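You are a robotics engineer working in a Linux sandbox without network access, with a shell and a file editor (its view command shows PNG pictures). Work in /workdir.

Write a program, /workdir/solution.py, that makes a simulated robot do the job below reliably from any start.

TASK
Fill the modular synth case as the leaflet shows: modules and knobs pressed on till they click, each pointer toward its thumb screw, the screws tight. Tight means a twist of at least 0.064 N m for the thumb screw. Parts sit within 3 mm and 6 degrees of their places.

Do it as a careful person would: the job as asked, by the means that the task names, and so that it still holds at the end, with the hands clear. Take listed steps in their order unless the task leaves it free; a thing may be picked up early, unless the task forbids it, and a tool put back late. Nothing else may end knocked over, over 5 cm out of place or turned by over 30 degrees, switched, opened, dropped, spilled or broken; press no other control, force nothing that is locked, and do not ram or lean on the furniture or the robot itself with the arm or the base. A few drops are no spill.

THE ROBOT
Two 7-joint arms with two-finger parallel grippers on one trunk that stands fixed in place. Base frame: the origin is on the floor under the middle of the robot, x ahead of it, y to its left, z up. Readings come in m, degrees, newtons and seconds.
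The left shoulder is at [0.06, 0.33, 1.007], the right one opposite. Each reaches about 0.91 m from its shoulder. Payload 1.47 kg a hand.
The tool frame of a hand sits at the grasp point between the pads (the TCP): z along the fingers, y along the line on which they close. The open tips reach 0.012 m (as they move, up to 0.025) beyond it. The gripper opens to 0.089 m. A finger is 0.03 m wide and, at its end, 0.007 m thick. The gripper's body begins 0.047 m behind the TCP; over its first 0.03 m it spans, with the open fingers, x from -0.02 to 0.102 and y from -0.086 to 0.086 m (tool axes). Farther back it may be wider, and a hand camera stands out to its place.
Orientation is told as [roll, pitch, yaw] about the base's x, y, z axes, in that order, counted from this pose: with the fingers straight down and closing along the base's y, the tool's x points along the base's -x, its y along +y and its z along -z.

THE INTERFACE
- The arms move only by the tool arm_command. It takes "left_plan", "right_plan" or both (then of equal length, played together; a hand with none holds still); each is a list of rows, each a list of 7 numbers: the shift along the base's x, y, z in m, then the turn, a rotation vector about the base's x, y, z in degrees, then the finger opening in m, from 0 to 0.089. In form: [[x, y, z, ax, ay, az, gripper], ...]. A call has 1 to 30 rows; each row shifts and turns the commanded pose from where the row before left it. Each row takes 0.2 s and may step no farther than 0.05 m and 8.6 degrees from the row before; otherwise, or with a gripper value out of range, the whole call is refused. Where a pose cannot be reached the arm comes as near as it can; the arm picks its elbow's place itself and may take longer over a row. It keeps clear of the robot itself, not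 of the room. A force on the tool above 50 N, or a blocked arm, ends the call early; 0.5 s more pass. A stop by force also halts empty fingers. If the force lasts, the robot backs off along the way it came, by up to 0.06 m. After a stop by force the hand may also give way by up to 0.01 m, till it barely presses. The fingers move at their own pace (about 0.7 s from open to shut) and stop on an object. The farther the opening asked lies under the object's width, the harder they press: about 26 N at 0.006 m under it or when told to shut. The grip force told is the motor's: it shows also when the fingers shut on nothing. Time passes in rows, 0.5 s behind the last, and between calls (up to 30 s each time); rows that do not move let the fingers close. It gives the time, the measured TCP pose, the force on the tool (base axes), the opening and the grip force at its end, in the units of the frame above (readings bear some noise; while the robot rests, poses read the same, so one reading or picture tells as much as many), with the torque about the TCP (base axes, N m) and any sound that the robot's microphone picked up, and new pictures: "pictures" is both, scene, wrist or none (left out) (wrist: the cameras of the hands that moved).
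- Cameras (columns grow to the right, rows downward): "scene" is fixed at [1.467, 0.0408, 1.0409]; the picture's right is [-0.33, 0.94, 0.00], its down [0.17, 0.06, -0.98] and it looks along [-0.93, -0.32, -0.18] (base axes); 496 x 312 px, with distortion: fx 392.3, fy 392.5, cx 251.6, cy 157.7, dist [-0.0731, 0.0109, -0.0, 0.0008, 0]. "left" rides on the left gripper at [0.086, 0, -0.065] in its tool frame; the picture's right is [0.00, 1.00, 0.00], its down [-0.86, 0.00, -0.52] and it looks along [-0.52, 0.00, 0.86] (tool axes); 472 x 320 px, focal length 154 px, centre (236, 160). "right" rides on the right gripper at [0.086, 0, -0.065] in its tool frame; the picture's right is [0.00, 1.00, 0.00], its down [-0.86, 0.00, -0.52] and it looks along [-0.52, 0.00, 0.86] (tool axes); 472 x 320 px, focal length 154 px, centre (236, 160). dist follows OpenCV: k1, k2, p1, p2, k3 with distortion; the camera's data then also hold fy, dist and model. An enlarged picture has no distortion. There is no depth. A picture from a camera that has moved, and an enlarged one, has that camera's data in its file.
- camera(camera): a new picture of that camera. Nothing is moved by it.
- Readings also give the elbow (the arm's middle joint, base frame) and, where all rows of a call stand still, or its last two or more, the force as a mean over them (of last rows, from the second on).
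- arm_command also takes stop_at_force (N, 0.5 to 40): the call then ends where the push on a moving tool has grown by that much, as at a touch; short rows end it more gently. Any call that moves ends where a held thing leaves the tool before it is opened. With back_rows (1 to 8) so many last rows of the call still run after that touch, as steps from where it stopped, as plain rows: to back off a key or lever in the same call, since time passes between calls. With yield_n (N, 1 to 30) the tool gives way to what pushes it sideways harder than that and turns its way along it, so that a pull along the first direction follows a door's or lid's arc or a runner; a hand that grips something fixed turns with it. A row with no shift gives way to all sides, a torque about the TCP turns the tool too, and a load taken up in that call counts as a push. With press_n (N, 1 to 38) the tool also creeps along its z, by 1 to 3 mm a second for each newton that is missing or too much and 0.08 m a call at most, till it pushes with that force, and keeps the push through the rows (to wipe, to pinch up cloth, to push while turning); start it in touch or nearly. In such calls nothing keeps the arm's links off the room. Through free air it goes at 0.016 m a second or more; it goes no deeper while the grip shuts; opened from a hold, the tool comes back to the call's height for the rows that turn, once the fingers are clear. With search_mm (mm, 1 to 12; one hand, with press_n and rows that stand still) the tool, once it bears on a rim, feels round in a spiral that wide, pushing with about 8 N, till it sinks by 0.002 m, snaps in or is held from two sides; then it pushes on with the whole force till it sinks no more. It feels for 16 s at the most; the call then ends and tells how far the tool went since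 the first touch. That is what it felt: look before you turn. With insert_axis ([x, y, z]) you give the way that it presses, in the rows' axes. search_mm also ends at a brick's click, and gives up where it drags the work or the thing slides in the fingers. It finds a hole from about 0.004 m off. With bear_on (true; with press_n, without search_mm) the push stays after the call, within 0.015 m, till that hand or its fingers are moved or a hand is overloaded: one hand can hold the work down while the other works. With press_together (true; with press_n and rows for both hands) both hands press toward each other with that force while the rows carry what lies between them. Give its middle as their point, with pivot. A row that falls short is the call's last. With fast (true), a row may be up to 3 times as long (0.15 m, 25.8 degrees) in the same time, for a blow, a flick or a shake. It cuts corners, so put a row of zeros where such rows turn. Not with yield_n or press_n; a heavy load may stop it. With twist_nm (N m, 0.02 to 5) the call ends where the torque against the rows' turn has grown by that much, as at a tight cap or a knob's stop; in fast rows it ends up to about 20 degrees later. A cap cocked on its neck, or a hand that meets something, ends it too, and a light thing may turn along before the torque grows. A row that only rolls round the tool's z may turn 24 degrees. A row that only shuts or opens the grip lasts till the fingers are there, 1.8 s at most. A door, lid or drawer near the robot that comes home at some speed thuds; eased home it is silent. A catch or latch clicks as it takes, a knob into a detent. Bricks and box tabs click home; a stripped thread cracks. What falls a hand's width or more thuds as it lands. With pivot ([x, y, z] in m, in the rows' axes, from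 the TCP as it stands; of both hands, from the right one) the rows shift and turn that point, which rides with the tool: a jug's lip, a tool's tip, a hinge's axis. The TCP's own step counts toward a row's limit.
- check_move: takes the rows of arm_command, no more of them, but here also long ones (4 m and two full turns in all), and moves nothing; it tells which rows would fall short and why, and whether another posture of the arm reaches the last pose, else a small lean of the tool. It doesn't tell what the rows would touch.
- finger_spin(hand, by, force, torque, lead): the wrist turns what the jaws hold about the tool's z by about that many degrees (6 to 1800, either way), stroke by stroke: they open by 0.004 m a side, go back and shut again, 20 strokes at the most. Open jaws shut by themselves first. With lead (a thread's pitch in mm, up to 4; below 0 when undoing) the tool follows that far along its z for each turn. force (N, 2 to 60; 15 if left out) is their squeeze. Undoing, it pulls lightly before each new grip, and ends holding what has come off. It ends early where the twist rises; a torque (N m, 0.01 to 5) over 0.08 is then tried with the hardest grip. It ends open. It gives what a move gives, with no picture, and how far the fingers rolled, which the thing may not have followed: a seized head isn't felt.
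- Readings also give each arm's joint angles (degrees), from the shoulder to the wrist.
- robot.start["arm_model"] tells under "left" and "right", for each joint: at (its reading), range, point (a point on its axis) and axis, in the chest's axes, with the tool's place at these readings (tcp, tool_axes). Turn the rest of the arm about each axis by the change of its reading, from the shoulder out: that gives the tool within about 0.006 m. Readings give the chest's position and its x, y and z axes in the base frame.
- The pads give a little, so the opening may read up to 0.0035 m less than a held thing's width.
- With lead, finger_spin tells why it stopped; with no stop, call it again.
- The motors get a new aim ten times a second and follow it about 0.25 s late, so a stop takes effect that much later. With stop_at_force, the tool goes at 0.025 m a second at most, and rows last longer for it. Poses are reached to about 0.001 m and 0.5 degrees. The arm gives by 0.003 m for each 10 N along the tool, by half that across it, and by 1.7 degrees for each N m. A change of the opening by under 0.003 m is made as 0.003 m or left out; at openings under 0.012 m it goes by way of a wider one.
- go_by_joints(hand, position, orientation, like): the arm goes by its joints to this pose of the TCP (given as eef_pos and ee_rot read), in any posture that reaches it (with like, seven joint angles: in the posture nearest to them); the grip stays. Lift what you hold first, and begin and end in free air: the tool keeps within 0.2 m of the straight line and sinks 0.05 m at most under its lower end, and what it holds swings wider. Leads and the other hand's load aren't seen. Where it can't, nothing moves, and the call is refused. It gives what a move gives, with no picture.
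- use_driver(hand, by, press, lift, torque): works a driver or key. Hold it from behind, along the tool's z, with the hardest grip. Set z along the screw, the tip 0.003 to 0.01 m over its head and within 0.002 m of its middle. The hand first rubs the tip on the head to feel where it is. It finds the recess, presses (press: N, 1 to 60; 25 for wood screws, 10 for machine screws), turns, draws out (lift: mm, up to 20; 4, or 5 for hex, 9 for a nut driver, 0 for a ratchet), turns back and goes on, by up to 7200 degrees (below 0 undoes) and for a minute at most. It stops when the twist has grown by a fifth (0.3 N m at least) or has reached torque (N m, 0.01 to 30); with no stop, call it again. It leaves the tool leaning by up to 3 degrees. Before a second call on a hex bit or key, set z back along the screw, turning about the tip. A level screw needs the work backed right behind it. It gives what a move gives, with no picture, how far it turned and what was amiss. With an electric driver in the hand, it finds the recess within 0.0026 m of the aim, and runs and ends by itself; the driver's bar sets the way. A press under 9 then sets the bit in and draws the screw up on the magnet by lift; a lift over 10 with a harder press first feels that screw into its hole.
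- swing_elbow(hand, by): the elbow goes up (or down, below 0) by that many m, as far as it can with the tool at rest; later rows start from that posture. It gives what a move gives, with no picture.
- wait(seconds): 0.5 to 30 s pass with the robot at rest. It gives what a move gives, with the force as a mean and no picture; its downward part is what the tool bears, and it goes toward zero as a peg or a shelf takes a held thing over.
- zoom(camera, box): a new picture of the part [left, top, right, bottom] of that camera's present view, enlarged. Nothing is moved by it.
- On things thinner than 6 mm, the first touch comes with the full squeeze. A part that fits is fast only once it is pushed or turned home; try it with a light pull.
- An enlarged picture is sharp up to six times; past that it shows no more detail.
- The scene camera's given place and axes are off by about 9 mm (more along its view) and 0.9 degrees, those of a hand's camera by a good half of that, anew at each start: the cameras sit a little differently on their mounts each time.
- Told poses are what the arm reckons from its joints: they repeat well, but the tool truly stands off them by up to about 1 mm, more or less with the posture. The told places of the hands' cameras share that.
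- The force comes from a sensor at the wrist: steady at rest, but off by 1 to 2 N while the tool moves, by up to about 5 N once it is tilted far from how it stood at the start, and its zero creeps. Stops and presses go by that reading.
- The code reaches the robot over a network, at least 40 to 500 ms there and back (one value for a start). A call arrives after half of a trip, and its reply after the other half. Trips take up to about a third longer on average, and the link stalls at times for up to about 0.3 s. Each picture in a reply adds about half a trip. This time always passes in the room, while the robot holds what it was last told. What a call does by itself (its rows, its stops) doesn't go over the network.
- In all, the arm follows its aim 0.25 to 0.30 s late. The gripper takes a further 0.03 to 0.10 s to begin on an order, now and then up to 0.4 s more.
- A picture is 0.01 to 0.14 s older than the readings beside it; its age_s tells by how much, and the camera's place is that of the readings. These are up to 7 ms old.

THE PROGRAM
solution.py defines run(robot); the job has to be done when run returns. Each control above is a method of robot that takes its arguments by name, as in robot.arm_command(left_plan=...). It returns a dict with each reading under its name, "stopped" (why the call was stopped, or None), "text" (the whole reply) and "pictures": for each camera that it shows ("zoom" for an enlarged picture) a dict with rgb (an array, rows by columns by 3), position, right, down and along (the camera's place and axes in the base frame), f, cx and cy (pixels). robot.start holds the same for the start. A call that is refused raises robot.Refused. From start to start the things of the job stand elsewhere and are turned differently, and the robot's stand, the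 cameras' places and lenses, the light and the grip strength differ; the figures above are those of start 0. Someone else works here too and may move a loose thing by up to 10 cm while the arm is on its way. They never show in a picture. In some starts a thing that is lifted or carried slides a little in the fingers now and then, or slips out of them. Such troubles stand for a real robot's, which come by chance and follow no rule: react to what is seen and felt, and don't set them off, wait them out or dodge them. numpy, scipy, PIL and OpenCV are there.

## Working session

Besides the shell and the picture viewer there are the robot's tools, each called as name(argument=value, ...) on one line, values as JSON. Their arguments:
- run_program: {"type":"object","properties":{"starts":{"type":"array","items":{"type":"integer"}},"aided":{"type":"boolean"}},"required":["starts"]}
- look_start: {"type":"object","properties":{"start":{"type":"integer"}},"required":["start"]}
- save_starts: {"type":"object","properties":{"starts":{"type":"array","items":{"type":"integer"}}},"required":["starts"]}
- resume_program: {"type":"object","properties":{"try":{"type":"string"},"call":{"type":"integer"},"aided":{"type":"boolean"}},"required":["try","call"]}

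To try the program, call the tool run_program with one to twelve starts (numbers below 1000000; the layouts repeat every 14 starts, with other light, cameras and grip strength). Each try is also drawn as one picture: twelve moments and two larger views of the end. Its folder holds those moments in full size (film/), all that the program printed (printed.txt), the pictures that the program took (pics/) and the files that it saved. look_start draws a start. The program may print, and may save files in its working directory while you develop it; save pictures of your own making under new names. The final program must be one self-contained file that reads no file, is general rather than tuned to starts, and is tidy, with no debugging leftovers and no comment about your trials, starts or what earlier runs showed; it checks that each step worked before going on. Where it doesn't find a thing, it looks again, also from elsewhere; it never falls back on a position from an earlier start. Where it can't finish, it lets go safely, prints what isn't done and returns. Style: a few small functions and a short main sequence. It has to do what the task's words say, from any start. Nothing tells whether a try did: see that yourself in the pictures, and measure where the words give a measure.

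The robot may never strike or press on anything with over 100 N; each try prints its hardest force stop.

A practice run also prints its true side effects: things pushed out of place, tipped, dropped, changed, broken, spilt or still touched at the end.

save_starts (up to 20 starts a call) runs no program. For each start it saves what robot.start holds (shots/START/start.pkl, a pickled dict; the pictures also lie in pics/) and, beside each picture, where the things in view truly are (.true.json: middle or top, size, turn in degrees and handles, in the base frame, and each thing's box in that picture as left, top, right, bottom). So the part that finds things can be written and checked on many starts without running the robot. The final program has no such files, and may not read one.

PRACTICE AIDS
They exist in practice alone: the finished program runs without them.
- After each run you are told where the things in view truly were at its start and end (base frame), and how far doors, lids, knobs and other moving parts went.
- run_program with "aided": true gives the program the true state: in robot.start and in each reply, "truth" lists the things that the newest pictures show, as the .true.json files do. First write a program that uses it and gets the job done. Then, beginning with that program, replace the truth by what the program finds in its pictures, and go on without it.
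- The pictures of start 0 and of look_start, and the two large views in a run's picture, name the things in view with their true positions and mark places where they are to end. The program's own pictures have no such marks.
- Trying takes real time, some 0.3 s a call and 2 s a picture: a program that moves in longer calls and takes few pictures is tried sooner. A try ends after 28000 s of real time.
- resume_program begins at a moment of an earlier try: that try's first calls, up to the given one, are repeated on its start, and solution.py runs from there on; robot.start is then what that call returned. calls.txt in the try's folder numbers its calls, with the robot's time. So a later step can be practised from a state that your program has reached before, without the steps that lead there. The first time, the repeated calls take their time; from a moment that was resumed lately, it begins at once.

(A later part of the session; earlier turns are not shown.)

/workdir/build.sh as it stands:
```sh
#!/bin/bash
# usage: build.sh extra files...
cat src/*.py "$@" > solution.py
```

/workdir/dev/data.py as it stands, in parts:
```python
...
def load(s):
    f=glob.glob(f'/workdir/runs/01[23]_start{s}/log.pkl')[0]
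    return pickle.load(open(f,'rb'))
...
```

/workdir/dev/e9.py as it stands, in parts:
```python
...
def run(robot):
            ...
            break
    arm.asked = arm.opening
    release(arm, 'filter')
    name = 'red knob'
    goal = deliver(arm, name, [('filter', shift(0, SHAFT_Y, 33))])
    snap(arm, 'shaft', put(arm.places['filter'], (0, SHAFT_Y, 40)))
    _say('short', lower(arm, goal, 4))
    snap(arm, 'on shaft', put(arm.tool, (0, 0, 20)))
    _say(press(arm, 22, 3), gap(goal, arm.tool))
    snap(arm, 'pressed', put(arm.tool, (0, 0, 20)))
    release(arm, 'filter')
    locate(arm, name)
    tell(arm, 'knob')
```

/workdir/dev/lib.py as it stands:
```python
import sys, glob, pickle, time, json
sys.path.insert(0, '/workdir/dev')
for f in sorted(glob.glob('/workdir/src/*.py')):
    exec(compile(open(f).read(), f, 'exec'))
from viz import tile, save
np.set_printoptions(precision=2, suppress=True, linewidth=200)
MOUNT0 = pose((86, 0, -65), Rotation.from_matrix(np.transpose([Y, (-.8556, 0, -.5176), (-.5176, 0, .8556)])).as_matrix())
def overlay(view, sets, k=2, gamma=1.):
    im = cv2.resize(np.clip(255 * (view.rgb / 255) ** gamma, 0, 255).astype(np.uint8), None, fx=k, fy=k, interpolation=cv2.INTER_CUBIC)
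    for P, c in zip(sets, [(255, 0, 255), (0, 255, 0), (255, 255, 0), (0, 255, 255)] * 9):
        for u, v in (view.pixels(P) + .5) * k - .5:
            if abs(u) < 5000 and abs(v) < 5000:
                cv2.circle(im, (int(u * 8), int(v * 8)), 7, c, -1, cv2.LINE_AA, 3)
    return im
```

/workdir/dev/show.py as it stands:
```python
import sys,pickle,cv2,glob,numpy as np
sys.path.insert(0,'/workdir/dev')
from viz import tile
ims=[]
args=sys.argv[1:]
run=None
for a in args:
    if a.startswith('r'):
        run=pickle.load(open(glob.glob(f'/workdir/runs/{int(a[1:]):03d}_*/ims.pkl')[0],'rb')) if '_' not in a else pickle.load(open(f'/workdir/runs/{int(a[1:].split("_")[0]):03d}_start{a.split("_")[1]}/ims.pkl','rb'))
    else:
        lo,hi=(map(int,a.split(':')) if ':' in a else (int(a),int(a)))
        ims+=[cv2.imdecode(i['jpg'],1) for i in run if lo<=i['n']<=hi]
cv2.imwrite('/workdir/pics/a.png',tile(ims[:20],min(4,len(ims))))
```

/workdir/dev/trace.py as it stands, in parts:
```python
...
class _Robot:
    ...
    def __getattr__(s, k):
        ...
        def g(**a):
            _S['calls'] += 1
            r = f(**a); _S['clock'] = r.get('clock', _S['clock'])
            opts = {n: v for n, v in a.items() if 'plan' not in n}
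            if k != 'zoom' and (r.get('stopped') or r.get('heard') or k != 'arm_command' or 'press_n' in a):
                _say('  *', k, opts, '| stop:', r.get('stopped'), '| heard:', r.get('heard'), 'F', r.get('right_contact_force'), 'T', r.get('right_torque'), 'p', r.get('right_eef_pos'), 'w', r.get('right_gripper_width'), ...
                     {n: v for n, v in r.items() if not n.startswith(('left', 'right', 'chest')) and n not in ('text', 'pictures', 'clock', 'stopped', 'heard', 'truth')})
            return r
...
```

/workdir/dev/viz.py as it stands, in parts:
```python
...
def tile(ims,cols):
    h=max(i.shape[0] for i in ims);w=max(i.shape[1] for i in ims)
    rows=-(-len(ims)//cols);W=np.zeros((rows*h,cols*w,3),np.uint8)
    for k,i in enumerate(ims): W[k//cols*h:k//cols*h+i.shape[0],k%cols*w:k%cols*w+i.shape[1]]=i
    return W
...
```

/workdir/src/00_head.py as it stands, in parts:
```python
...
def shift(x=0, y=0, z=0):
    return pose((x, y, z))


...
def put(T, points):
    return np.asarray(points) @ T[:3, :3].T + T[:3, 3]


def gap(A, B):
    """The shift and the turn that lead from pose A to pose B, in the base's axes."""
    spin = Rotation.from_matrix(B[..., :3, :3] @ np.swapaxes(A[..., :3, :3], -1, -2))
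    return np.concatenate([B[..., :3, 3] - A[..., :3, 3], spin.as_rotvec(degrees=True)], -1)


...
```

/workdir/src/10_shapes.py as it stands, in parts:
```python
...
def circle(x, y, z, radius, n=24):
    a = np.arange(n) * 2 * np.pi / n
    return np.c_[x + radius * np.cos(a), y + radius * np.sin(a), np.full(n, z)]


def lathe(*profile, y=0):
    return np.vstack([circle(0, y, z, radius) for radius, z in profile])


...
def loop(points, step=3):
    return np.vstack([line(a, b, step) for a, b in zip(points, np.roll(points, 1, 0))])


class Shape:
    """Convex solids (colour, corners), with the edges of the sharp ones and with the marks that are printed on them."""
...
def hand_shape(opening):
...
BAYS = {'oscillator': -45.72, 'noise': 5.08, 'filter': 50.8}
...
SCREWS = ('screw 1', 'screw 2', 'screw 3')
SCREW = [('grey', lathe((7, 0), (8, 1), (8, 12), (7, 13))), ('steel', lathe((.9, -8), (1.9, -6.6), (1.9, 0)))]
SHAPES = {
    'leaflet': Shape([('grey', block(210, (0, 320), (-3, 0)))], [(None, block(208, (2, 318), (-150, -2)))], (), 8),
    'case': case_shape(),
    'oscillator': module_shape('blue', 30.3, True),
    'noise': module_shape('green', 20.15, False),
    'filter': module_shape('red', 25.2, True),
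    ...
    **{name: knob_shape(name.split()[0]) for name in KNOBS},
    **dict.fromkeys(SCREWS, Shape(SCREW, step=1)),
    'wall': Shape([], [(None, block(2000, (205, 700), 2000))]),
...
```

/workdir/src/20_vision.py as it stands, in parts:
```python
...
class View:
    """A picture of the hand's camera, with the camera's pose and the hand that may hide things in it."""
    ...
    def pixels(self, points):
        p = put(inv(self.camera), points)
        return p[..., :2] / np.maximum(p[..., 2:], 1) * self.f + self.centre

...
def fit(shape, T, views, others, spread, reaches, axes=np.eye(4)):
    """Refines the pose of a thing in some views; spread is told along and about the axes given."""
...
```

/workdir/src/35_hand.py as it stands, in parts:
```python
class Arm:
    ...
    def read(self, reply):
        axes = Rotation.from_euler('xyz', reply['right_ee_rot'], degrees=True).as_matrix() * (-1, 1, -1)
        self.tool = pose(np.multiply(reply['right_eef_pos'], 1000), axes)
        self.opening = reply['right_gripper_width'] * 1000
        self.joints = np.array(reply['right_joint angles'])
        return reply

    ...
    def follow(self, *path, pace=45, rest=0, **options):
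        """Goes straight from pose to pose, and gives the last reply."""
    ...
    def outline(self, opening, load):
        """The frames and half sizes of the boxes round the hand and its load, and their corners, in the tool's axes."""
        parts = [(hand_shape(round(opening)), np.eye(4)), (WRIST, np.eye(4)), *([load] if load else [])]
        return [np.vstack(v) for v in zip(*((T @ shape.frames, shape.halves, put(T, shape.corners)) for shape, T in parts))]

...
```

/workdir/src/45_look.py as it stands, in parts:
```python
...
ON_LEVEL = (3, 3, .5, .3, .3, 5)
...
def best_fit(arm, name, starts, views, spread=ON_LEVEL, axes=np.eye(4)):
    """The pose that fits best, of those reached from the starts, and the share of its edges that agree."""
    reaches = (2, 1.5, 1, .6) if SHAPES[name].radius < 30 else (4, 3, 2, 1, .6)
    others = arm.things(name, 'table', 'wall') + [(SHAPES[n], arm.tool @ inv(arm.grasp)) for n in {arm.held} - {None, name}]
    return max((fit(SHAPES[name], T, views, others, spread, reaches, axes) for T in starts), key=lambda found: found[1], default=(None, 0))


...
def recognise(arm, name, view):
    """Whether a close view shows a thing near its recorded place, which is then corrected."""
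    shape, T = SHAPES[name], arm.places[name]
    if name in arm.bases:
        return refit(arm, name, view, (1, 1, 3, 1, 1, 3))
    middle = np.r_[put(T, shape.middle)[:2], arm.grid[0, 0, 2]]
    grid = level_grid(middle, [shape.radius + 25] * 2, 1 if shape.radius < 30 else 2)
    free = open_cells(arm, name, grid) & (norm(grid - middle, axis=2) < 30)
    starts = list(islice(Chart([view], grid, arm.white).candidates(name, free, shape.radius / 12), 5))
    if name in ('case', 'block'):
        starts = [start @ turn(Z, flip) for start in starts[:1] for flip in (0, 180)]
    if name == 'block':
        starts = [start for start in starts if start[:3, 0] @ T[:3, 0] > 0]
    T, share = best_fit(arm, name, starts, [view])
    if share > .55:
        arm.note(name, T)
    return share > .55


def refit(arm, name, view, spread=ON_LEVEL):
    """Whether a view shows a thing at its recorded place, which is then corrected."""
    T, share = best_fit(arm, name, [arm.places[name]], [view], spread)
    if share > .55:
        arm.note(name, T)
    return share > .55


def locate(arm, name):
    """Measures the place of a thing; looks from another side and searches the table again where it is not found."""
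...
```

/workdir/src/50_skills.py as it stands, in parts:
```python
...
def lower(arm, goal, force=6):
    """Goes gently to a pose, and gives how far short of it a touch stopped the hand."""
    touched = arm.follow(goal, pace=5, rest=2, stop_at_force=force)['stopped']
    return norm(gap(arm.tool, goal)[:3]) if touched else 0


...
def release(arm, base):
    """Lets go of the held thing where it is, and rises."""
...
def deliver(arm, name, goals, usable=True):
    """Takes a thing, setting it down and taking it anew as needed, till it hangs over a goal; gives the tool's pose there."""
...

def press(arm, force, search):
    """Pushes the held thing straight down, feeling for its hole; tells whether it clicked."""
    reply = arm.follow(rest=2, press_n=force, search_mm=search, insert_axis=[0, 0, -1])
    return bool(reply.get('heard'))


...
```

```bash
cd /workdir && cut -c1-330 runs/015_start11/trace.txt | grep -v "^ " | sed -n '14,60p'; echo; cut -c1-420 runs/015_start8/trace.txt | grep -v "^ " | sed -n '4,70p'; python dev/show.py r15_11 9:18 r15_8 13:24
```

```text
[47 t102] release case q [  3.  47.   5.  77.  -4.  57. 100.]
[50 t106] locate filter q [  3.  44.   4.  75.  -4.  62. 100.]
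[52 t111]   fit 8 filter  0.90 [ 688.  -265.9  762.2] d [-0.6 -1.1 -0.8  0.2 -0.3 -0.4]
[52 t111] locate block q [-16.  15.  23. 120. -11.  32.   8.]
[54 t114]   fit 9 block  1.00 [ 524.9 -372.1  736.9] d [-0.2  0.3 -1.9 -0.   0.  -0. ]
[54 t114] locate screw 1 q [-20. -12.  16. 155.   8.  21.  -6.]
[56 t117]   fit 10 screw 1  0.80 [ 551.8 -309.6  737. ] d [ -3.2   2.8  -1.8   0.   -0.  -77.4]
[56 t117] plan screw 1 w16 c0.61 t10@167 > t75@-15 block [ 508.  -367.6  769.8] True 0.5s
[60 t124]   fit 11 screw 1  0.98 [ 552.  -309.9  737.5] d [ 0.2 -0.3  0.5  0.   0.   0.4]
[61 t127]   * arm_command {'stop_at_force': 3} | stop: stopped in row 10 (right hand): the force on the tool changed by as much as was asked; the commanded pose now lies on the row's line, as far along as the tool got | heard: None F [0.0, 0.3, 0.9] T [-0.06, 0.03, 0.0] p [0.5709, -0.3141, 0.7573] w 0.0252 q [-14.5, 33.1, 16.9, 
[66 t136]   fit 12 screw 1 held 0.83 [ 525.1 -371.8  828.9] d [ 0.1 -0.1 -0.3  1.3 -1.  -0.7]
[68 t139]   fit 13 block  0.96 [ 525.5 -372.2  736.9] d [ 0.6 -0.1  0.   0.   0.   0. ]
[69 t139]   fit 14 screw 1 held 0.84 [ 526.  -372.4  771.7] d [ 0.2  0.  -0.8  1.8  2.8 -0.3]
[71 t143] short 0
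[72 t143] release block q [  -3.   27.    6.  158. -162.   83.  176.]
[75 t148] locate screw 1 q [  -4.    4.    7.  162. -160.   64.  172.]
[77 t154]   fit 16 screw 1  0.52 [ 525.5 -372.   743.9] d [ 0.1  0.2 -3.6 -0.   0.  -0.1]
[79 t158]   fit 17 screw 1  0.45 [ 525.6 -372.5  748. ] d [ 0.1 -0.4  0.6  0.   0.1  0.1]
[79 t158] survey q [ 19.  -7. -30. 151.  -6.  21. -61.]
[94 t178]   fit 18 case  0.79 [ 686.3 -316.5  750.6] d 
[96 t192]   fit 19 screw 1  0.90 [ 497.4 -424.9  737. ] d [-0.1  0.   0.1 -0.  -0.   1. ]
[96 t192] Traceback (most recent call last):
<run_path>.Trouble: no grasp takes the screw 1 there


[26 t42] locate case q [ -3. -10.  39. 112.   8.  66.  -6.]
[28 t61]   fit 2 case  0.98 [726.3 -79.7 750.8] d [ 1.4  0.6 -0.9 -0.3  0.1  0.1]
[28 t61] locate filter q [ -2.  28.  26. 100. -18.  41.  12.]
[30 t65]   fit 3 filter  0.96 [ 457.8 -156.2  754.6] d [ 0.3  1.3 -2.4 -0.1  0.  -1.6]
[30 t65] plan filter w26 c0.67 t15@80 > t15@-13 case [758.8 -34.8 799. ] True 3.2s
[35 t76]   fit 4 filter  0.90 [ 458.5 -157.1  754.8] d [ 0.7 -0.9  0.3 -0.2  0.  -0. ]
[41 t88]   fit 5 filter held 0.92 [738.  -29.5 837.6] d [ 0.9 -0.2 -2.3 -1.1 -4.  -0. ]
[45 t94]   fit 6 case  0.91 [726.1 -79.4 750.9] d [-0.2  0.2  0.1  0.   0.3  0.1]
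[46 t94]   fit 7 filter held 0.92 [736.7 -31.8 810.6] d [ 0.  -0.1  0.1 -0.2  0.   0.1]
[51 t119]   * arm_command {'press_n': 22, 'search_mm': 4, 'insert_axis': [0, 0, -1]} | stop: None | heard: None F [0.0, -1.4, 12.0] T [-0.08, 0.11, 0.0] p [0.7605, -0.0352, 0.804] w 0.0259 q [27.7, 77.2, -15.2, 23.9, 9.2, 70.9, 35.3] {'the right tool went since the first touch': [0.0003, -0.0002, -0.0026]}
[51 t119] release case q [ 28.  77. -15.  24.   9.  71.  35.]
[54 t124] locate filter q [ 27.  78. -14.  20.   8.  74.  36.]
[57 t128]   fit 8 filter  0.92 [736.6 -30.1 765. ] d [-0.6 -0.1 -2.2 -0.3 -1.3 -0.1]
[57 t128] locate block q [21. 33.  3. 90. -3. 42.  2.]
[59 t132]   fit 9 block  1.00 [ 524.6 -272.1  736.7] d [-0.3  0.4 -2.3  0.   0.1  0.1]
[59 t132] locate screw 3 q [ 10. -11.  -3. 155.  -1.  21.   1.]
[61 t136]   fit 10 screw 3  0.95 [ 760.4 -348.9  737.1] d [  0.4   6.1  -1.9   0.    0.  -87.2]
[61 t136] plan screw 3 w16 c1.00 t10@-49 > t10@30 table [484.2 -60.9 756. ] False 6.4s
[67 t152]   fit 11 screw 3  0.90 [ 760.6 -348.4  737.5] d [ 0.2  0.5  0.4 -0.  -0.   0.5]
[68 t154]   * arm_command {'stop_at_force': 3} | stop: stopped in row 9 (right hand): the force on the tool changed by as much as was asked; the commanded pose now lies on the row's line, as far along as the tool got | heard: None F [0.4, -0.1, 1.2] T [0.0, 0.03, -0.01] p [0.7609, -0.3492, 0.7574] w 0.0252 q [10.9, 57.5, -16.4, 68.8, 7.5, 48.7, 46.0] {'stopped in row 9 (right hand)': "the force on the tool changed by
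[73 t162]   fit 12 screw 3 held 0.89 [483.6 -61.5 820.5] d [-0.1  0.1 -2.   4.7 -8.   1.7]
[75 t166] set_down  q [ 28.  23.   5. 121.  -3.  36.   6.]
[76 t168]   * arm_command {'stop_at_force': 4} | stop: stopped in row 8 (right hand): the force on the tool changed by as much as was asked; the commanded pose now lies on the row's line, as far along as the tool got | heard: None F [0.0, -0.1, 0.8] T [0.01, 0.02, 0.0] p [0.4878, -0.0596, 0.7586] w 0.0161 q [27.9, 25.7, 4.4, 121.2, -3.7, 32.2, 6.7] {'stopped in row 8 (right hand)': "the force on the tool changed by a
[76 t168] release table q [ 28.  26.   4. 121.  -4.  32.   7.]
[79 t172] locate screw 3 q [ 27.  16.   5. 120.  -2.  44.   6.]
[81 t174]   fit 13 screw 3  0.93 [484.3 -63.6 737.3] d [ 0.1 -2.3 -0.7 -0.3  0.2 -1.9]
[81 t174] plan screw 3 w16 c0.61 t10@-152 > t75@0 block [ 507.1 -272.1  769.5] True 0.1s
[85 t181]   fit 14 screw 3  0.96 [484.5 -63.7 737.8] d [ 0.1 -0.1  0.5 -0.   0.   0.1]
[86 t184]   * arm_command {'stop_at_force': 3} | stop: stopped in row 10 (right hand): the force on the tool changed by as much as was asked; the commanded pose now lies on the row's line, as far along as the tool got | heard: None F [0.1, 0.1, 0.6] T [-0.02, 0.01, 0.0] p [0.5017, -0.054, 0.7572] w 0.0248 q [27.4, 33.7, 4.9, 105.6, -2.6, 50.7, 5.6] {'stopped in row 10 (right hand)': "the force on the tool changed by 
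[91 t193]   fit 15 screw 3 held 0.79 [ 528.3 -271.7  827.5] d [ 2.4 -0.2 -3.7 -0.5 -9.8 -0. ]
[94 t196]   fit 16 block  1.00 [ 525.  -272.1  736.9] d [ 0.4  0.   0.2  0.  -0.  -0.1]
[95 t196]   fit 17 screw 3 held 0.83 [ 527.  -271.8  771.7] d [  1.7   0.1   0.    1.2 -13.9  -0.6]
[99 t204]   * arm_command {'stop_at_force': 3} | stop: stopped in row 7 (right hand): the force on the tool changed by as much as was asked; the commanded pose now lies on the row's line, as far along as the tool got | heard: None F [0.4, -0.3, 1.4] T [0.02, 0.13, 0.02] p [0.515, -0.2708, 0.7812] w 0.0161 q [-3.5, 12.3, 11.8, 146.0, -164.8, 30.2, 169.0] {'stopped in row 7 (right hand)': "the force on the tool changed
[99 t204] short 1.64353132201032
[100 t204] release block q [  -4.   12.   12.  146. -165.   30.  169.]
[103 t208] locate screw 3 q [  -4.    2.   12.  146. -162.   19.  166.]
[105 t213]   fit 19 screw 3  0.23 [ 524.8 -271.7  747. ] d [-0.2  0.4 -0.3 -0.1 -0.   0.1]
[107 t217]   fit 20 screw 3  0.31 [ 525.3 -272.1  747.8] d [ 0.3 -0.1  0.5  0.  -0.  -0.3]
[107 t217] survey q [ 18.  -6. -16. 150.  -1.  21. -64.]
[122 t236]   fit 21 case  0.92 [725.8 -80.  751.2] d 
[124 t252]   fit 22 screw 3  0.66 [ 897.6 -302.2  737.1] d [  -2.4    5.3    0.     0.1    0.  -170.8]
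[124 t252] Traceback (most recent call last):
<run_path>.Trouble: no grasp takes the screw 3 there
```

View /workdir/pics/a.png

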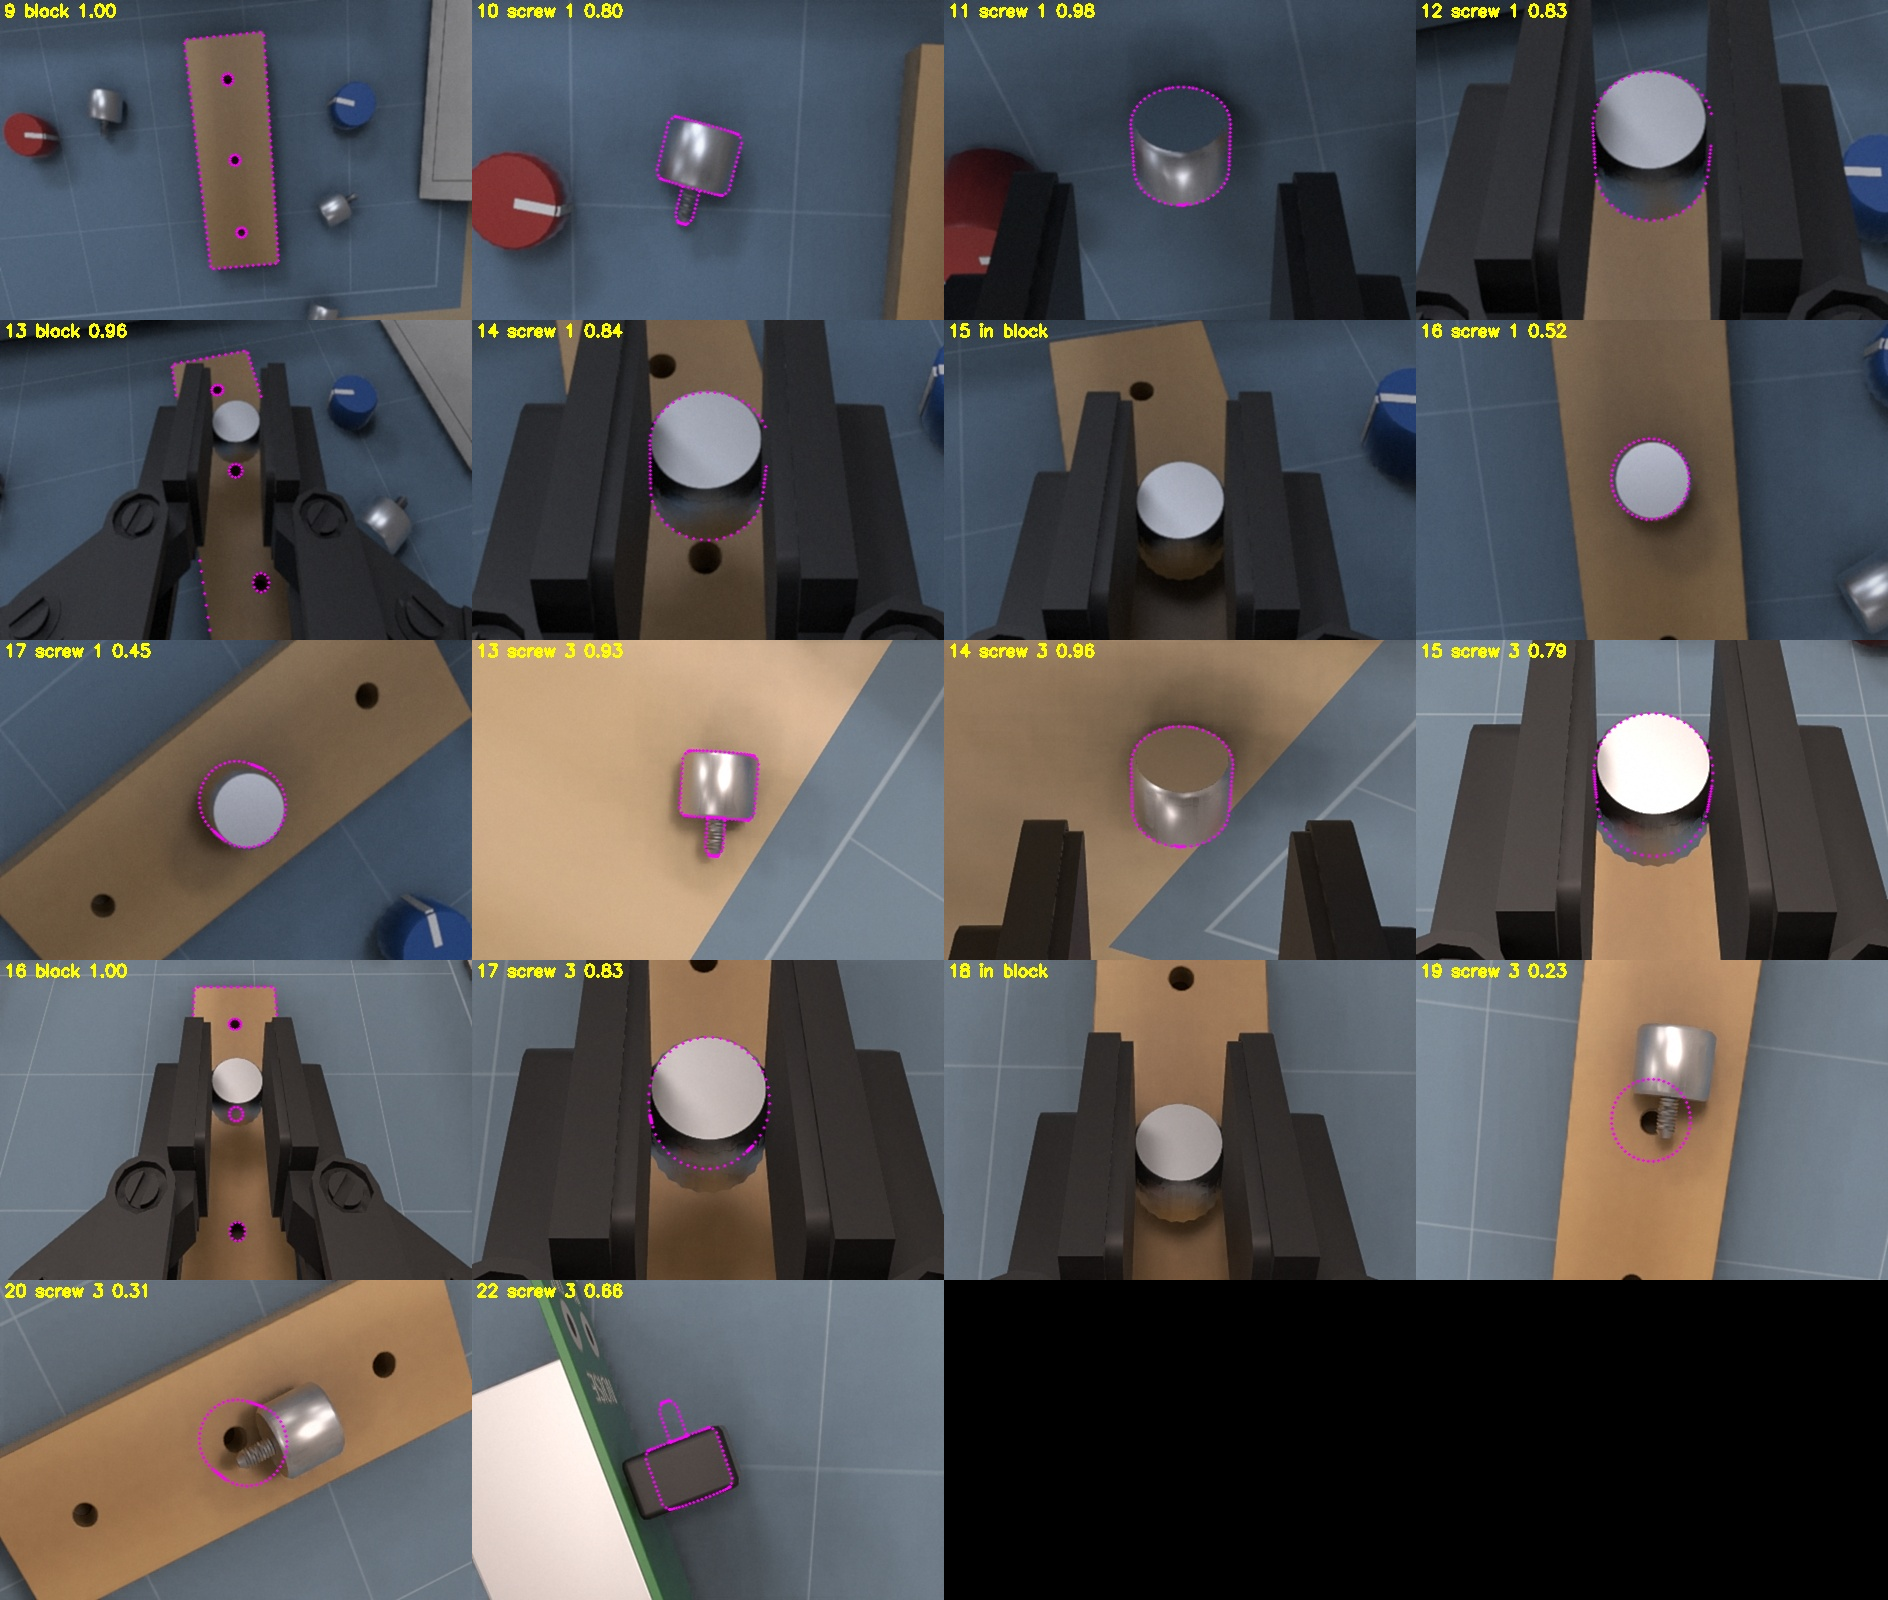

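```bash
cd /workdir && cat > dev/ims.py <<'E'
from data import *
def ims(run,s): return {i['n']:i for i in pickle.load(open(f'/workdir/runs/{run:03d}_start{s}/ims.pkl','rb'))}
def view_of(i):
    rgb=cv2.imdecode(i['raw'],1)[...,::-1]
    return View(dict(rgb=rgb,f=i['f'],cx=i['centre'][0]+.5,cy=i['centre'][1]+.5),i['camera'],(hand_shape(round(i['opening'],1)),i['tool']))
def crop(v,P,half=110,k=3,gamma=.7,sets=()):
    im=overlay(v,sets,k,gamma);u,w=((v.pixels(P)+.5)*k).astype(int)
    im=np.pad(im,((half*k,)*2,(half*k,)*2,(0,0)))
    return im[w:w+2*half*k,u:u+2*half*k]
def write(ims,n): cv2.imwrite('/workdir/pics/a.png',tile([i[...,::-1] for i in ims],n))
E
cat > dev/t.py <<'E'
from ims import *
A=ims(15,11);B=ims(15,8);out=[]
for i in (A[10],A[12],A[16],B[13],B[15],B[19]):
    v=view_of(i);out.append(crop(v,put(i['T'],(0,0,5)),85,3))
write(out,3)
E
python dev/t.py; cp pics/a.png pics/b.png; python dev/show.py r15_8 4:8
```

```text
(no output)
```

View /workdir/pics/b.png

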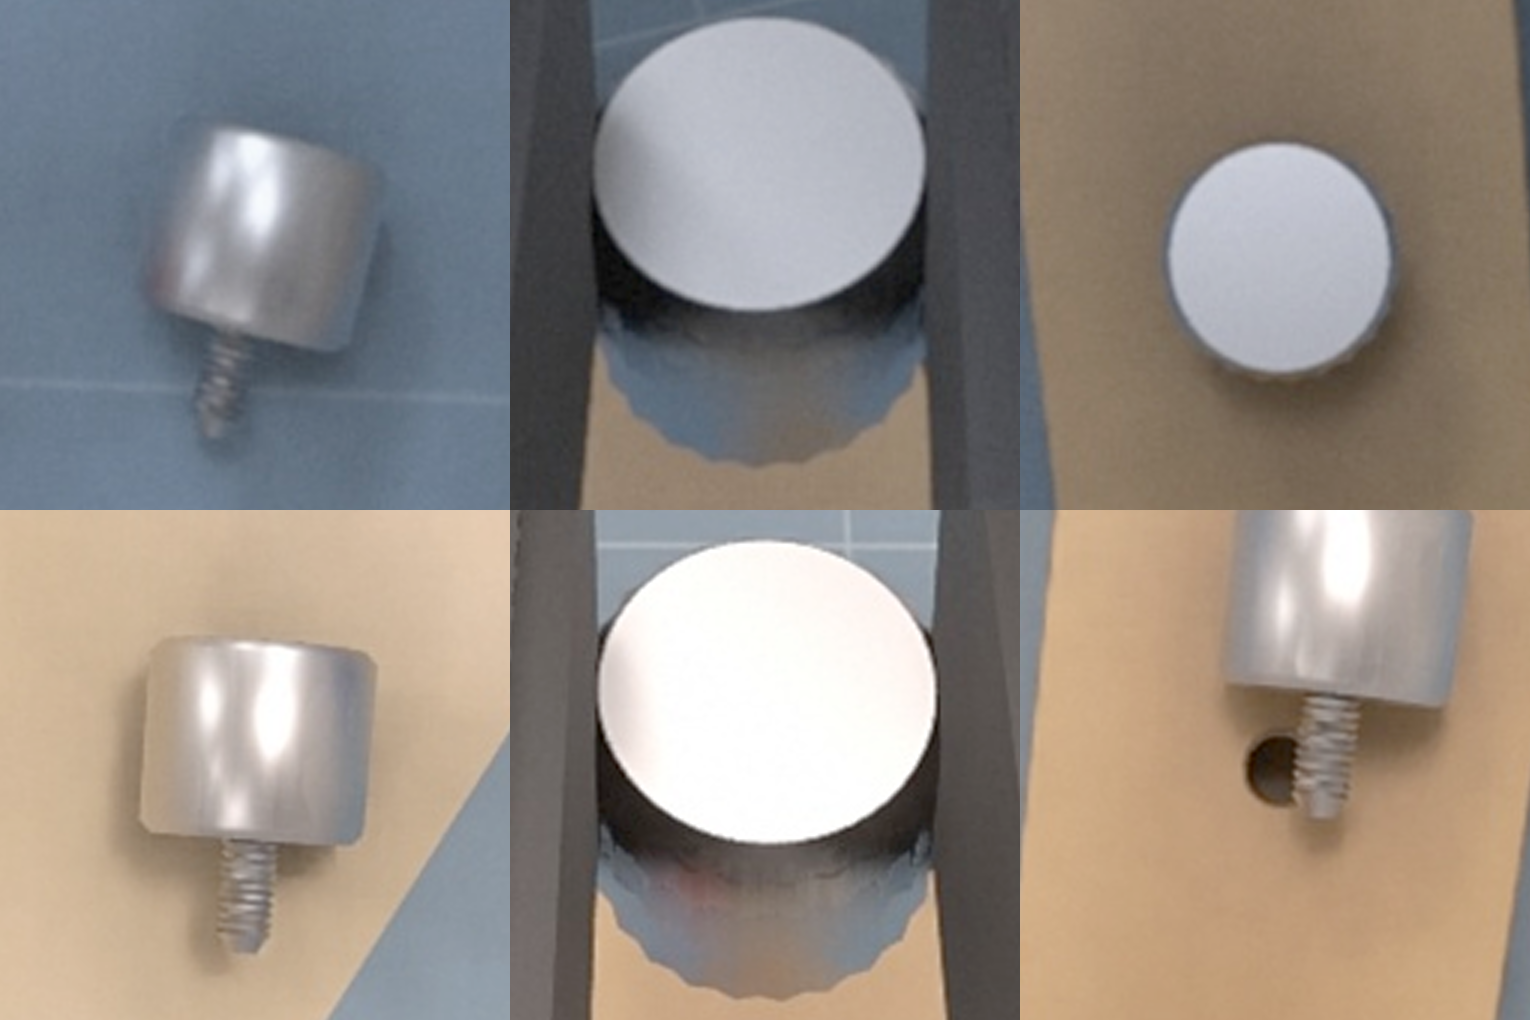

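View /workdir/pics/a.png

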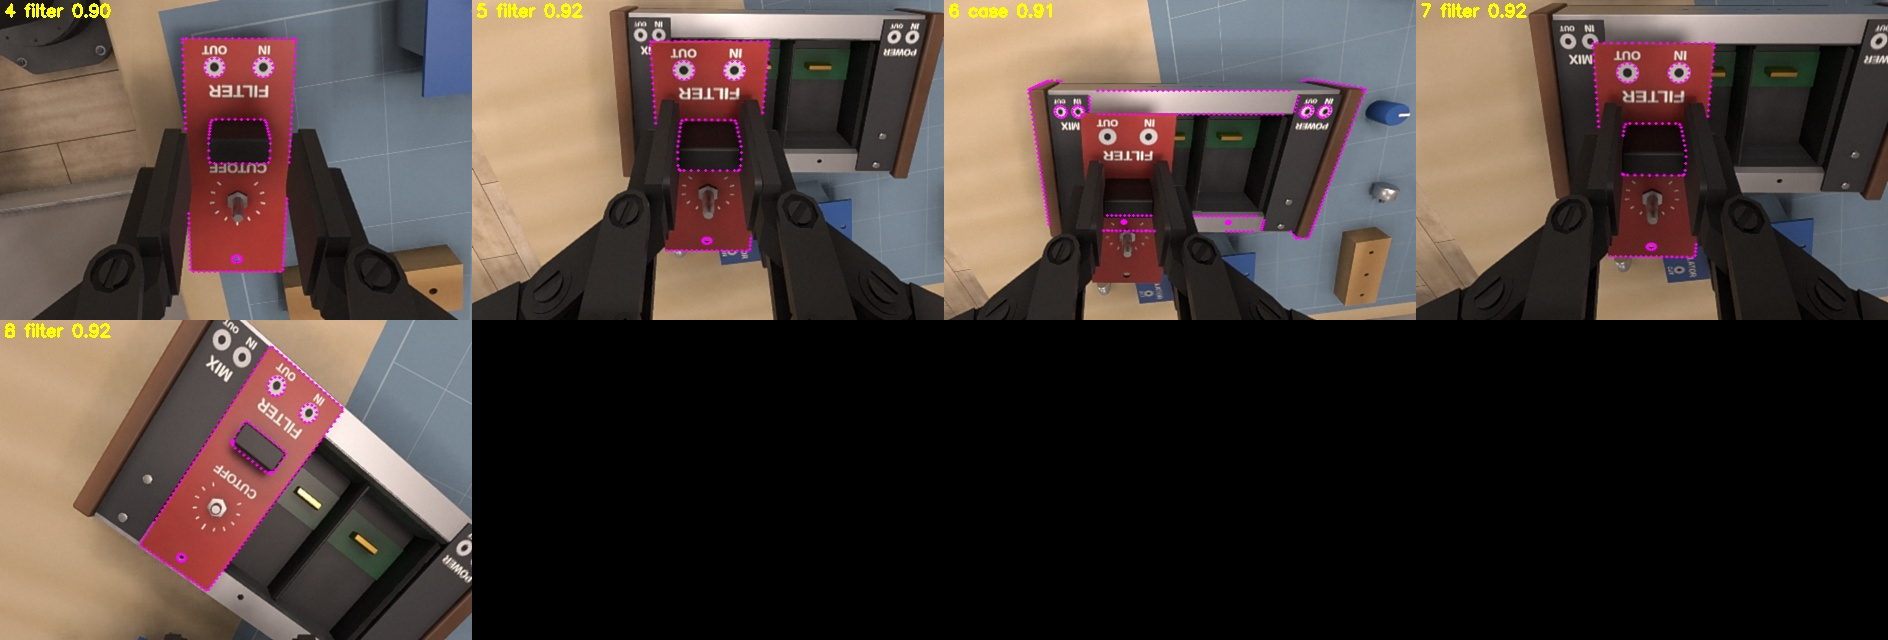

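```bash
cd /workdir && cat > dev/t.py <<'E'
from ims import *
A=ims(15,11);B=ims(15,8);out=[]
for r in (7.2,7.4,7.6):
    S=Shape([('grey', lathe((r, 0), (7.9, .7), (7.9, 12.3), (r, 13))), ('steel', lathe((.9, -8), (1.9, -6.6), (1.9, 0)))],(),[loop(circle(0,0,13,r),1)],1)
    print(r)
    for i,ref in ((A[10],0),(A[11],0),(A[12],A[12]),(A[14],A[12]),(A[16],0),(A[17],0),(B[13],0),(B[14],0),(B[15],B[15]),(B[17],B[15]),(B[12],B[12])):
        v=view_of(i)
        if ref:
            T0=i['tool']@inv(ref['grasp']);T,sh=fit(S,T0,[v],[],(2,.3,2,1,5,1),(2,1.5,1,.6),i['tool'])
            d=gap(inv(i['tool'])@T0@shift(z=6),inv(i['tool'])@T@shift(z=6));print('  held',i['n'],round(sh,2),d,'tip',put(inv(i['tool'])@T,(0,0,-8))-put(inv(i['tool'])@T0,(0,0,-8)))
        else:
            T0=i['starts'][0] if i['n'] in(16,17) else i['T'];T,sh=fit(S,T0,[v],[],(1,1,3,1,1,3) if i['n'] in(16,17) else ON_LEVEL,(2,1.5,1,.6));print('  ',i['n'],round(sh,2),put(T,S.middle))
        if r==7.4: out.append(crop(v,put(T,(0,0,5)),95,2,sets=[put(T,outline(S,T,v.camera[:3,3],[v.hand])[:,0])]))
write(out,4)
E
python dev/t.py
```

```text
7.2
   10 0.76 [ 551.82 -309.64  737.05]
   11 0.93 [ 552.14 -309.95  737.67]
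  held 12 0.82 [ 0.11 -0.02 -0.09 -0.02  0.5   0.03] tip [ 0.13 -0.02  0.03]
  held 14 0.8 [ 0.08 -0.02 -0.09  0.    0.4   0.01] tip [ 0.09 -0.02  0.01]
   16 0.7 [ 525.29 -372.52  750.46]
   17 0.63 [ 525.15 -372.65  749.63]
   13 0.93 [484.32 -63.61 737.42]
   14 0.94 [484.65 -63.65 737.96]
  held 15 0.86 [-0.27 -0.   -0.38 -0.06  0.32 -0.39] tip [-0.26  0.09 -0.3 ]
  held 17 0.83 [-0.37 -0.03 -0.31 -0.05  0.18 -0.29] tip [-0.36  0.05 -0.26]
  held 12 0.88 [ 0.51 -0.1   0.58  0.03 -0.32  0.21] tip [ 0.52 -0.15  0.51]
7.4
   10 0.77 [ 551.81 -309.64  737.  ]
   11 0.91 [ 551.76 -309.82  737.37]
  held 12 0.85 [-1.05 -0.05  0.84 -0.   -0.76 -0.07] tip [-1.08 -0.03  0.66]
  held 14 0.84 [-1.19 -0.06  0.92  0.02 -0.86 -0.07] tip [-1.22 -0.04  0.72]
   16 0.5 [ 525.28 -372.43  745.97]
   17 0.68 [ 525.42 -373.54  745.78]
   13 0.93 [484.32 -63.62 737.32]
   14 0.92 [484.3  -63.88 737.63]
  held 15 0.9 [-1.25  0.03  0.42 -0.1  -0.8  -0.37] tip [-1.29  0.13  0.23]
  held 17 0.92 [-1.4   0.04  0.51 -0.09 -1.   -0.34] tip [-1.44  0.12  0.27]
  held 12 0.9 [-0.42 -0.07  1.46  0.01 -1.18  0.2 ] tip [-0.37 -0.11  1.18]
7.6
   10 0.71 [ 551.82 -309.64  737.01]
   11 0.77 [ 551.5  -309.75  737.32]
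  held 12 0.94 [-2.45 -0.11  1.95  0.03 -2.06 -0.05] tip [-2.53 -0.1   1.45]
  held 14 0.93 [-2.6  -0.13  2.05  0.04 -2.17  0.  ] tip [-2.68 -0.13  1.52]
   16 0.85 [ 525.27 -372.34  741.3 ]
   17 0.7 [ 525.69 -374.34  742.05]
   13 0.92 [484.31 -63.62 737.3 ]
   14 0.93 [483.98 -64.09 737.43]
  held 15 0.94 [-2.56  0.1   1.4  -0.06 -2.16 -0.33] tip [-2.64  0.18  0.88]
  held 17 0.94 [-2.67  0.12  1.47 -0.04 -2.36 -0.32] tip [-2.76  0.19  0.9 ]
  held 12 0.87 [-1.26 -0.07  2.26  0.09 -2.    0.09] tip [-1.17 -0.09  1.78]
```

View /workdir/pics/a.png

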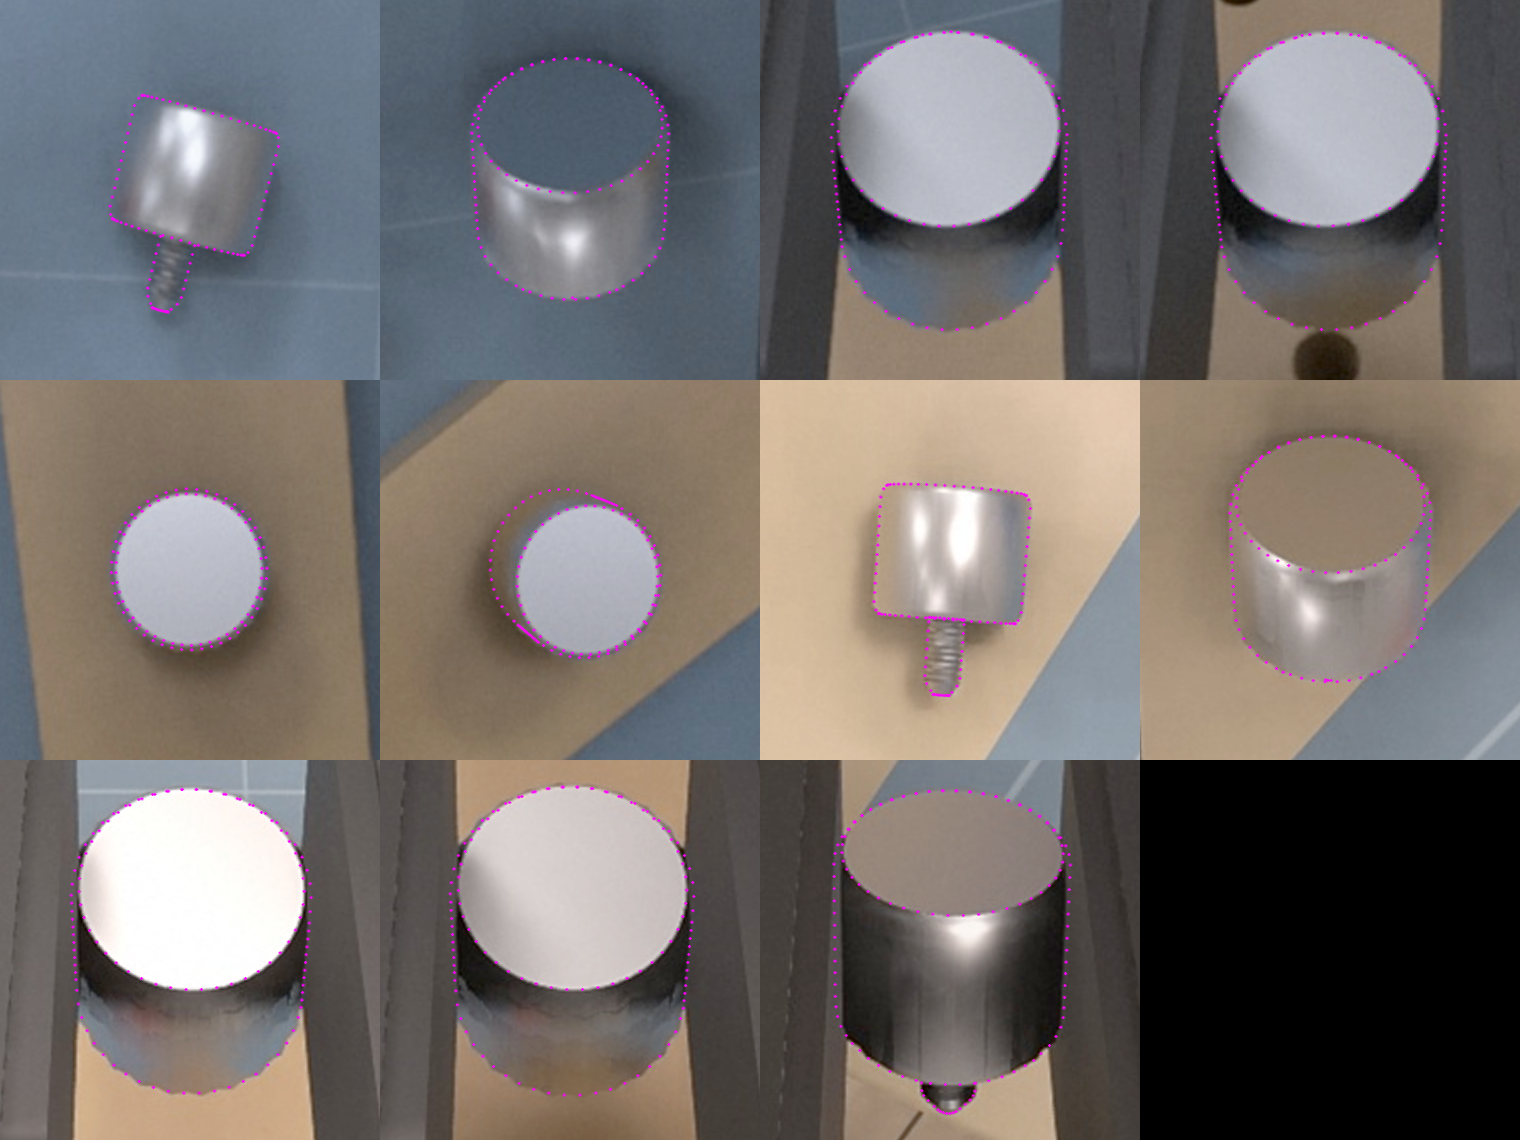

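```bash
cd /workdir && python - <<'E'
p='src/10_shapes.py';s=open(p).read()
s=s.replace("lathe((7, 0), (8, 1), (8, 12), (7, 13))","lathe((7.3, 0), (7.9, .7), (7.9, 12.3), (7.3, 13))")
s=s.replace("Shape(SCREW, step=1)","Shape(SCREW, (), [loop(circle(0, 0, 13, 7.25), .5)], 1)")
open(p,'w').write(s)
p='src/45_look.py';s=open(p).read()
s=s.replace('''    return max((fit(SHAPES[name], T, views, others, spread, reaches, axes) for T in starts), key=lambda found: found[1], default=(None, 0))
''','''    fits = [fit(SHAPES[name], T, views, others, spread, reaches, axes) for T in starts] + [(None, 0)]
    return fits[np.argmax([share - .01 * rank for rank, (_, share) in enumerate(fits)])]
''')
s=s.replace("return refit(arm, name, view, (1, 1, 3, 1, 1, 3))","return refit(arm, name, view, (1, 1, .3 if name in SCREWS else 3, 1, 1, 3))")
open(p,'w').write(s)
p='src/50_skills.py';s=open(p).read()
a=s.index("def press");
s=s[:a]+'''def feel_in(arm, goal, leeway, force):
    """Lowers the held thing into its hole to within the leeway of the goal, feeling for the hole if it meets a rim."""
    if lower(arm, shift(z=leeway) @ goal, 3) > 2:
        arm.follow(rest=2, press_n=force, search_mm=3, insert_axis=[0, 0, -1])


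def press(arm, goal):
    """Pushes the held thing firmly down to the goal and eases off again; tells whether it clicked."""
    reply = arm.follow(shift(z=-18) @ goal, pace=3, stop_at_force=25)
    return bool(reply.get('heard'))


def mount(arm, name):
    locate(arm, 'case')
    goal = deliver(arm, name, [('case', shift(BAYS[name], 0, 8))])
    feel_in(arm, goal, 12, 22)
    clicked = press(arm, goal)
    release(arm, 'case')
    locate(arm, name)
    print(name, clicked, gap(arm.places['case'] @ shift(BAYS[name], 0, 8), arm.places[name]).round(1))
'''
open(p,'w').write(s)
p='dev/e9.py';s=open(p).read()
s=s.replace("press(arm, 22, 3)","press(arm, goal)")
open(p,'w').write(s)
p='dev/trace.py';s=open(p).read()
s=s.replace("'| stop:', r.get('stopped'),","'| stop:', (r.get('stopped') or '').replace('(right hand)', '').replace('the force on the tool changed by as much as was asked', 'touch').split('; the commanded')[0],")
s=s.replace("if not n.startswith(('left', 'right', 'chest'))","if not n.startswith(('left', 'right', 'chest', 'stopped'))")
open(p,'w').write(s)
E
./build.sh dev/e9.py dev/trace.py
```

```text
(no output)
```

run_program(starts=[11,8], aided=true)

```text
start 11: the program ran to its end; ended at 88 s after 39 calls; force stops 0; side effects: none; picture: runs/016_start11/film.png
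truly, at the start (base frame, m): modular synth case middle [0.687, -0.316, 0.752], turned 88.0 degrees; oscillator module middle [0.671, -0.089, 0.756], turned -177.0 degrees; noise module middle [0.882, -0.22, 0.75], turned 51.0 degrees; filter module middle [0.545, -0.163, 0.756], turned -179.0 degrees; thumb screw middle [0.432, -0.412, 0.738], turned 162.0 degrees; thumb screw middle [0.498, -0.425, 0.738], turned 116.0 degrees; thumb screw middle [0.552, -0.31, 0.738], turned -13.0 degrees; blue knob middle [0.545, -0.431, 0.738], turned -17.0 degrees; red knob middle [0.545, -0.272, 0.738], turned 171.0 degrees; screw block middle [0.525, -0.372, 0.738], turned 180.0 degrees; modular synth leaflet middle [0.704, -0.57, 0.863], turned 178.0 degrees
truly, at the end (base frame, m): modular synth case middle [0.687, -0.316, 0.752], turned 88.0 degrees; oscillator module middle [0.671, -0.089, 0.756], turned -177.0 degrees; noise module middle [0.882, -0.22, 0.75], turned 51.0 degrees; filter module middle [0.569, -0.177, 0.756], turned 167.0 degrees; thumb screw middle [0.432, -0.412, 0.738], turned 162.0 degrees; thumb screw middle [0.498, -0.425, 0.738], turned 116.0 degrees; thumb screw middle [0.552, -0.31, 0.738], turned -13.0 degrees; blue knob middle [0.545, -0.431, 0.738], turned -17.0 degrees; red knob middle [0.545, -0.272, 0.738], turned 171.0 degrees; screw block middle [0.525, -0.372, 0.738], turned 180.0 degrees; modular synth leaflet middle [0.704, -0.57, 0.863], turned 178.0 degrees
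EXC Trouble('a move was stopped in row 6 (right hand): the held thing left the tool; the commanded pose is now the measured one')
troubles: ['[39] a move was stopped in row 6 (right hand): the held thing left the tool; the commanded pose is now the measured one'] clock 87.8 calls 39

start 8: the program ran to its end; ended at 417 s after 161 calls; force stops 0; side effects: none; picture: runs/016_start8/film.png
truly, at the start (base frame, m): modular synth case middle [0.726, -0.079, 0.752], turned 77.0 degrees; oscillator module middle [0.583, -0.073, 0.756], turned 176.0 degrees; noise module middle [0.87, -0.296, 0.75], turned 112.0 degrees; filter module middle [0.458, -0.156, 0.756], turned 170.0 degrees; thumb screw middle [0.556, 0.036, 0.738], turned 178.0 degrees; thumb screw middle [0.632, -0.282, 0.738], turned -8.0 degrees; thumb screw middle [0.761, -0.349, 0.738], turned -48.0 degrees; blue knob middle [0.726, -0.268, 0.738], turned 171.0 degrees; red knob middle [0.626, -0.339, 0.738], turned 124.0 degrees; screw block middle [0.525, -0.272, 0.738], turned 180.0 degrees; modular synth leaflet middle [0.7, -0.484, 0.863], turned 180.0 degrees
truly, at the end (base frame, m): modular synth case middle [0.726, -0.079, 0.752], turned 77.0 degrees; oscillator module middle [0.583, -0.073, 0.756], turned 176.0 degrees; noise module middle [0.87, -0.296, 0.75], turned 112.0 degrees; filter module middle [0.737, -0.03, 0.764], turned 77.0 degrees; thumb screw middle [0.556, 0.036, 0.738], turned 178.0 degrees; thumb screw middle [0.632, -0.282, 0.738], turned -8.0 degrees; thumb screw middle [0.682, -0.018, 0.773], turned 180.0 degrees; blue knob middle [0.726, -0.268, 0.738], turned 171.0 degrees; red knob middle [0.719, -0.026, 0.781], turned 77.0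 degrees; screw block middle [0.525, -0.272, 0.738], turned 180.0 degrees; modular synth leaflet middle [0.7, -0.484, 0.863], turned 180.0 degrees
filter True [ 0.3 -0.4 -0.3 -0.2 -0.6  0.1]
troubles: None clock 416.6 calls 161
```

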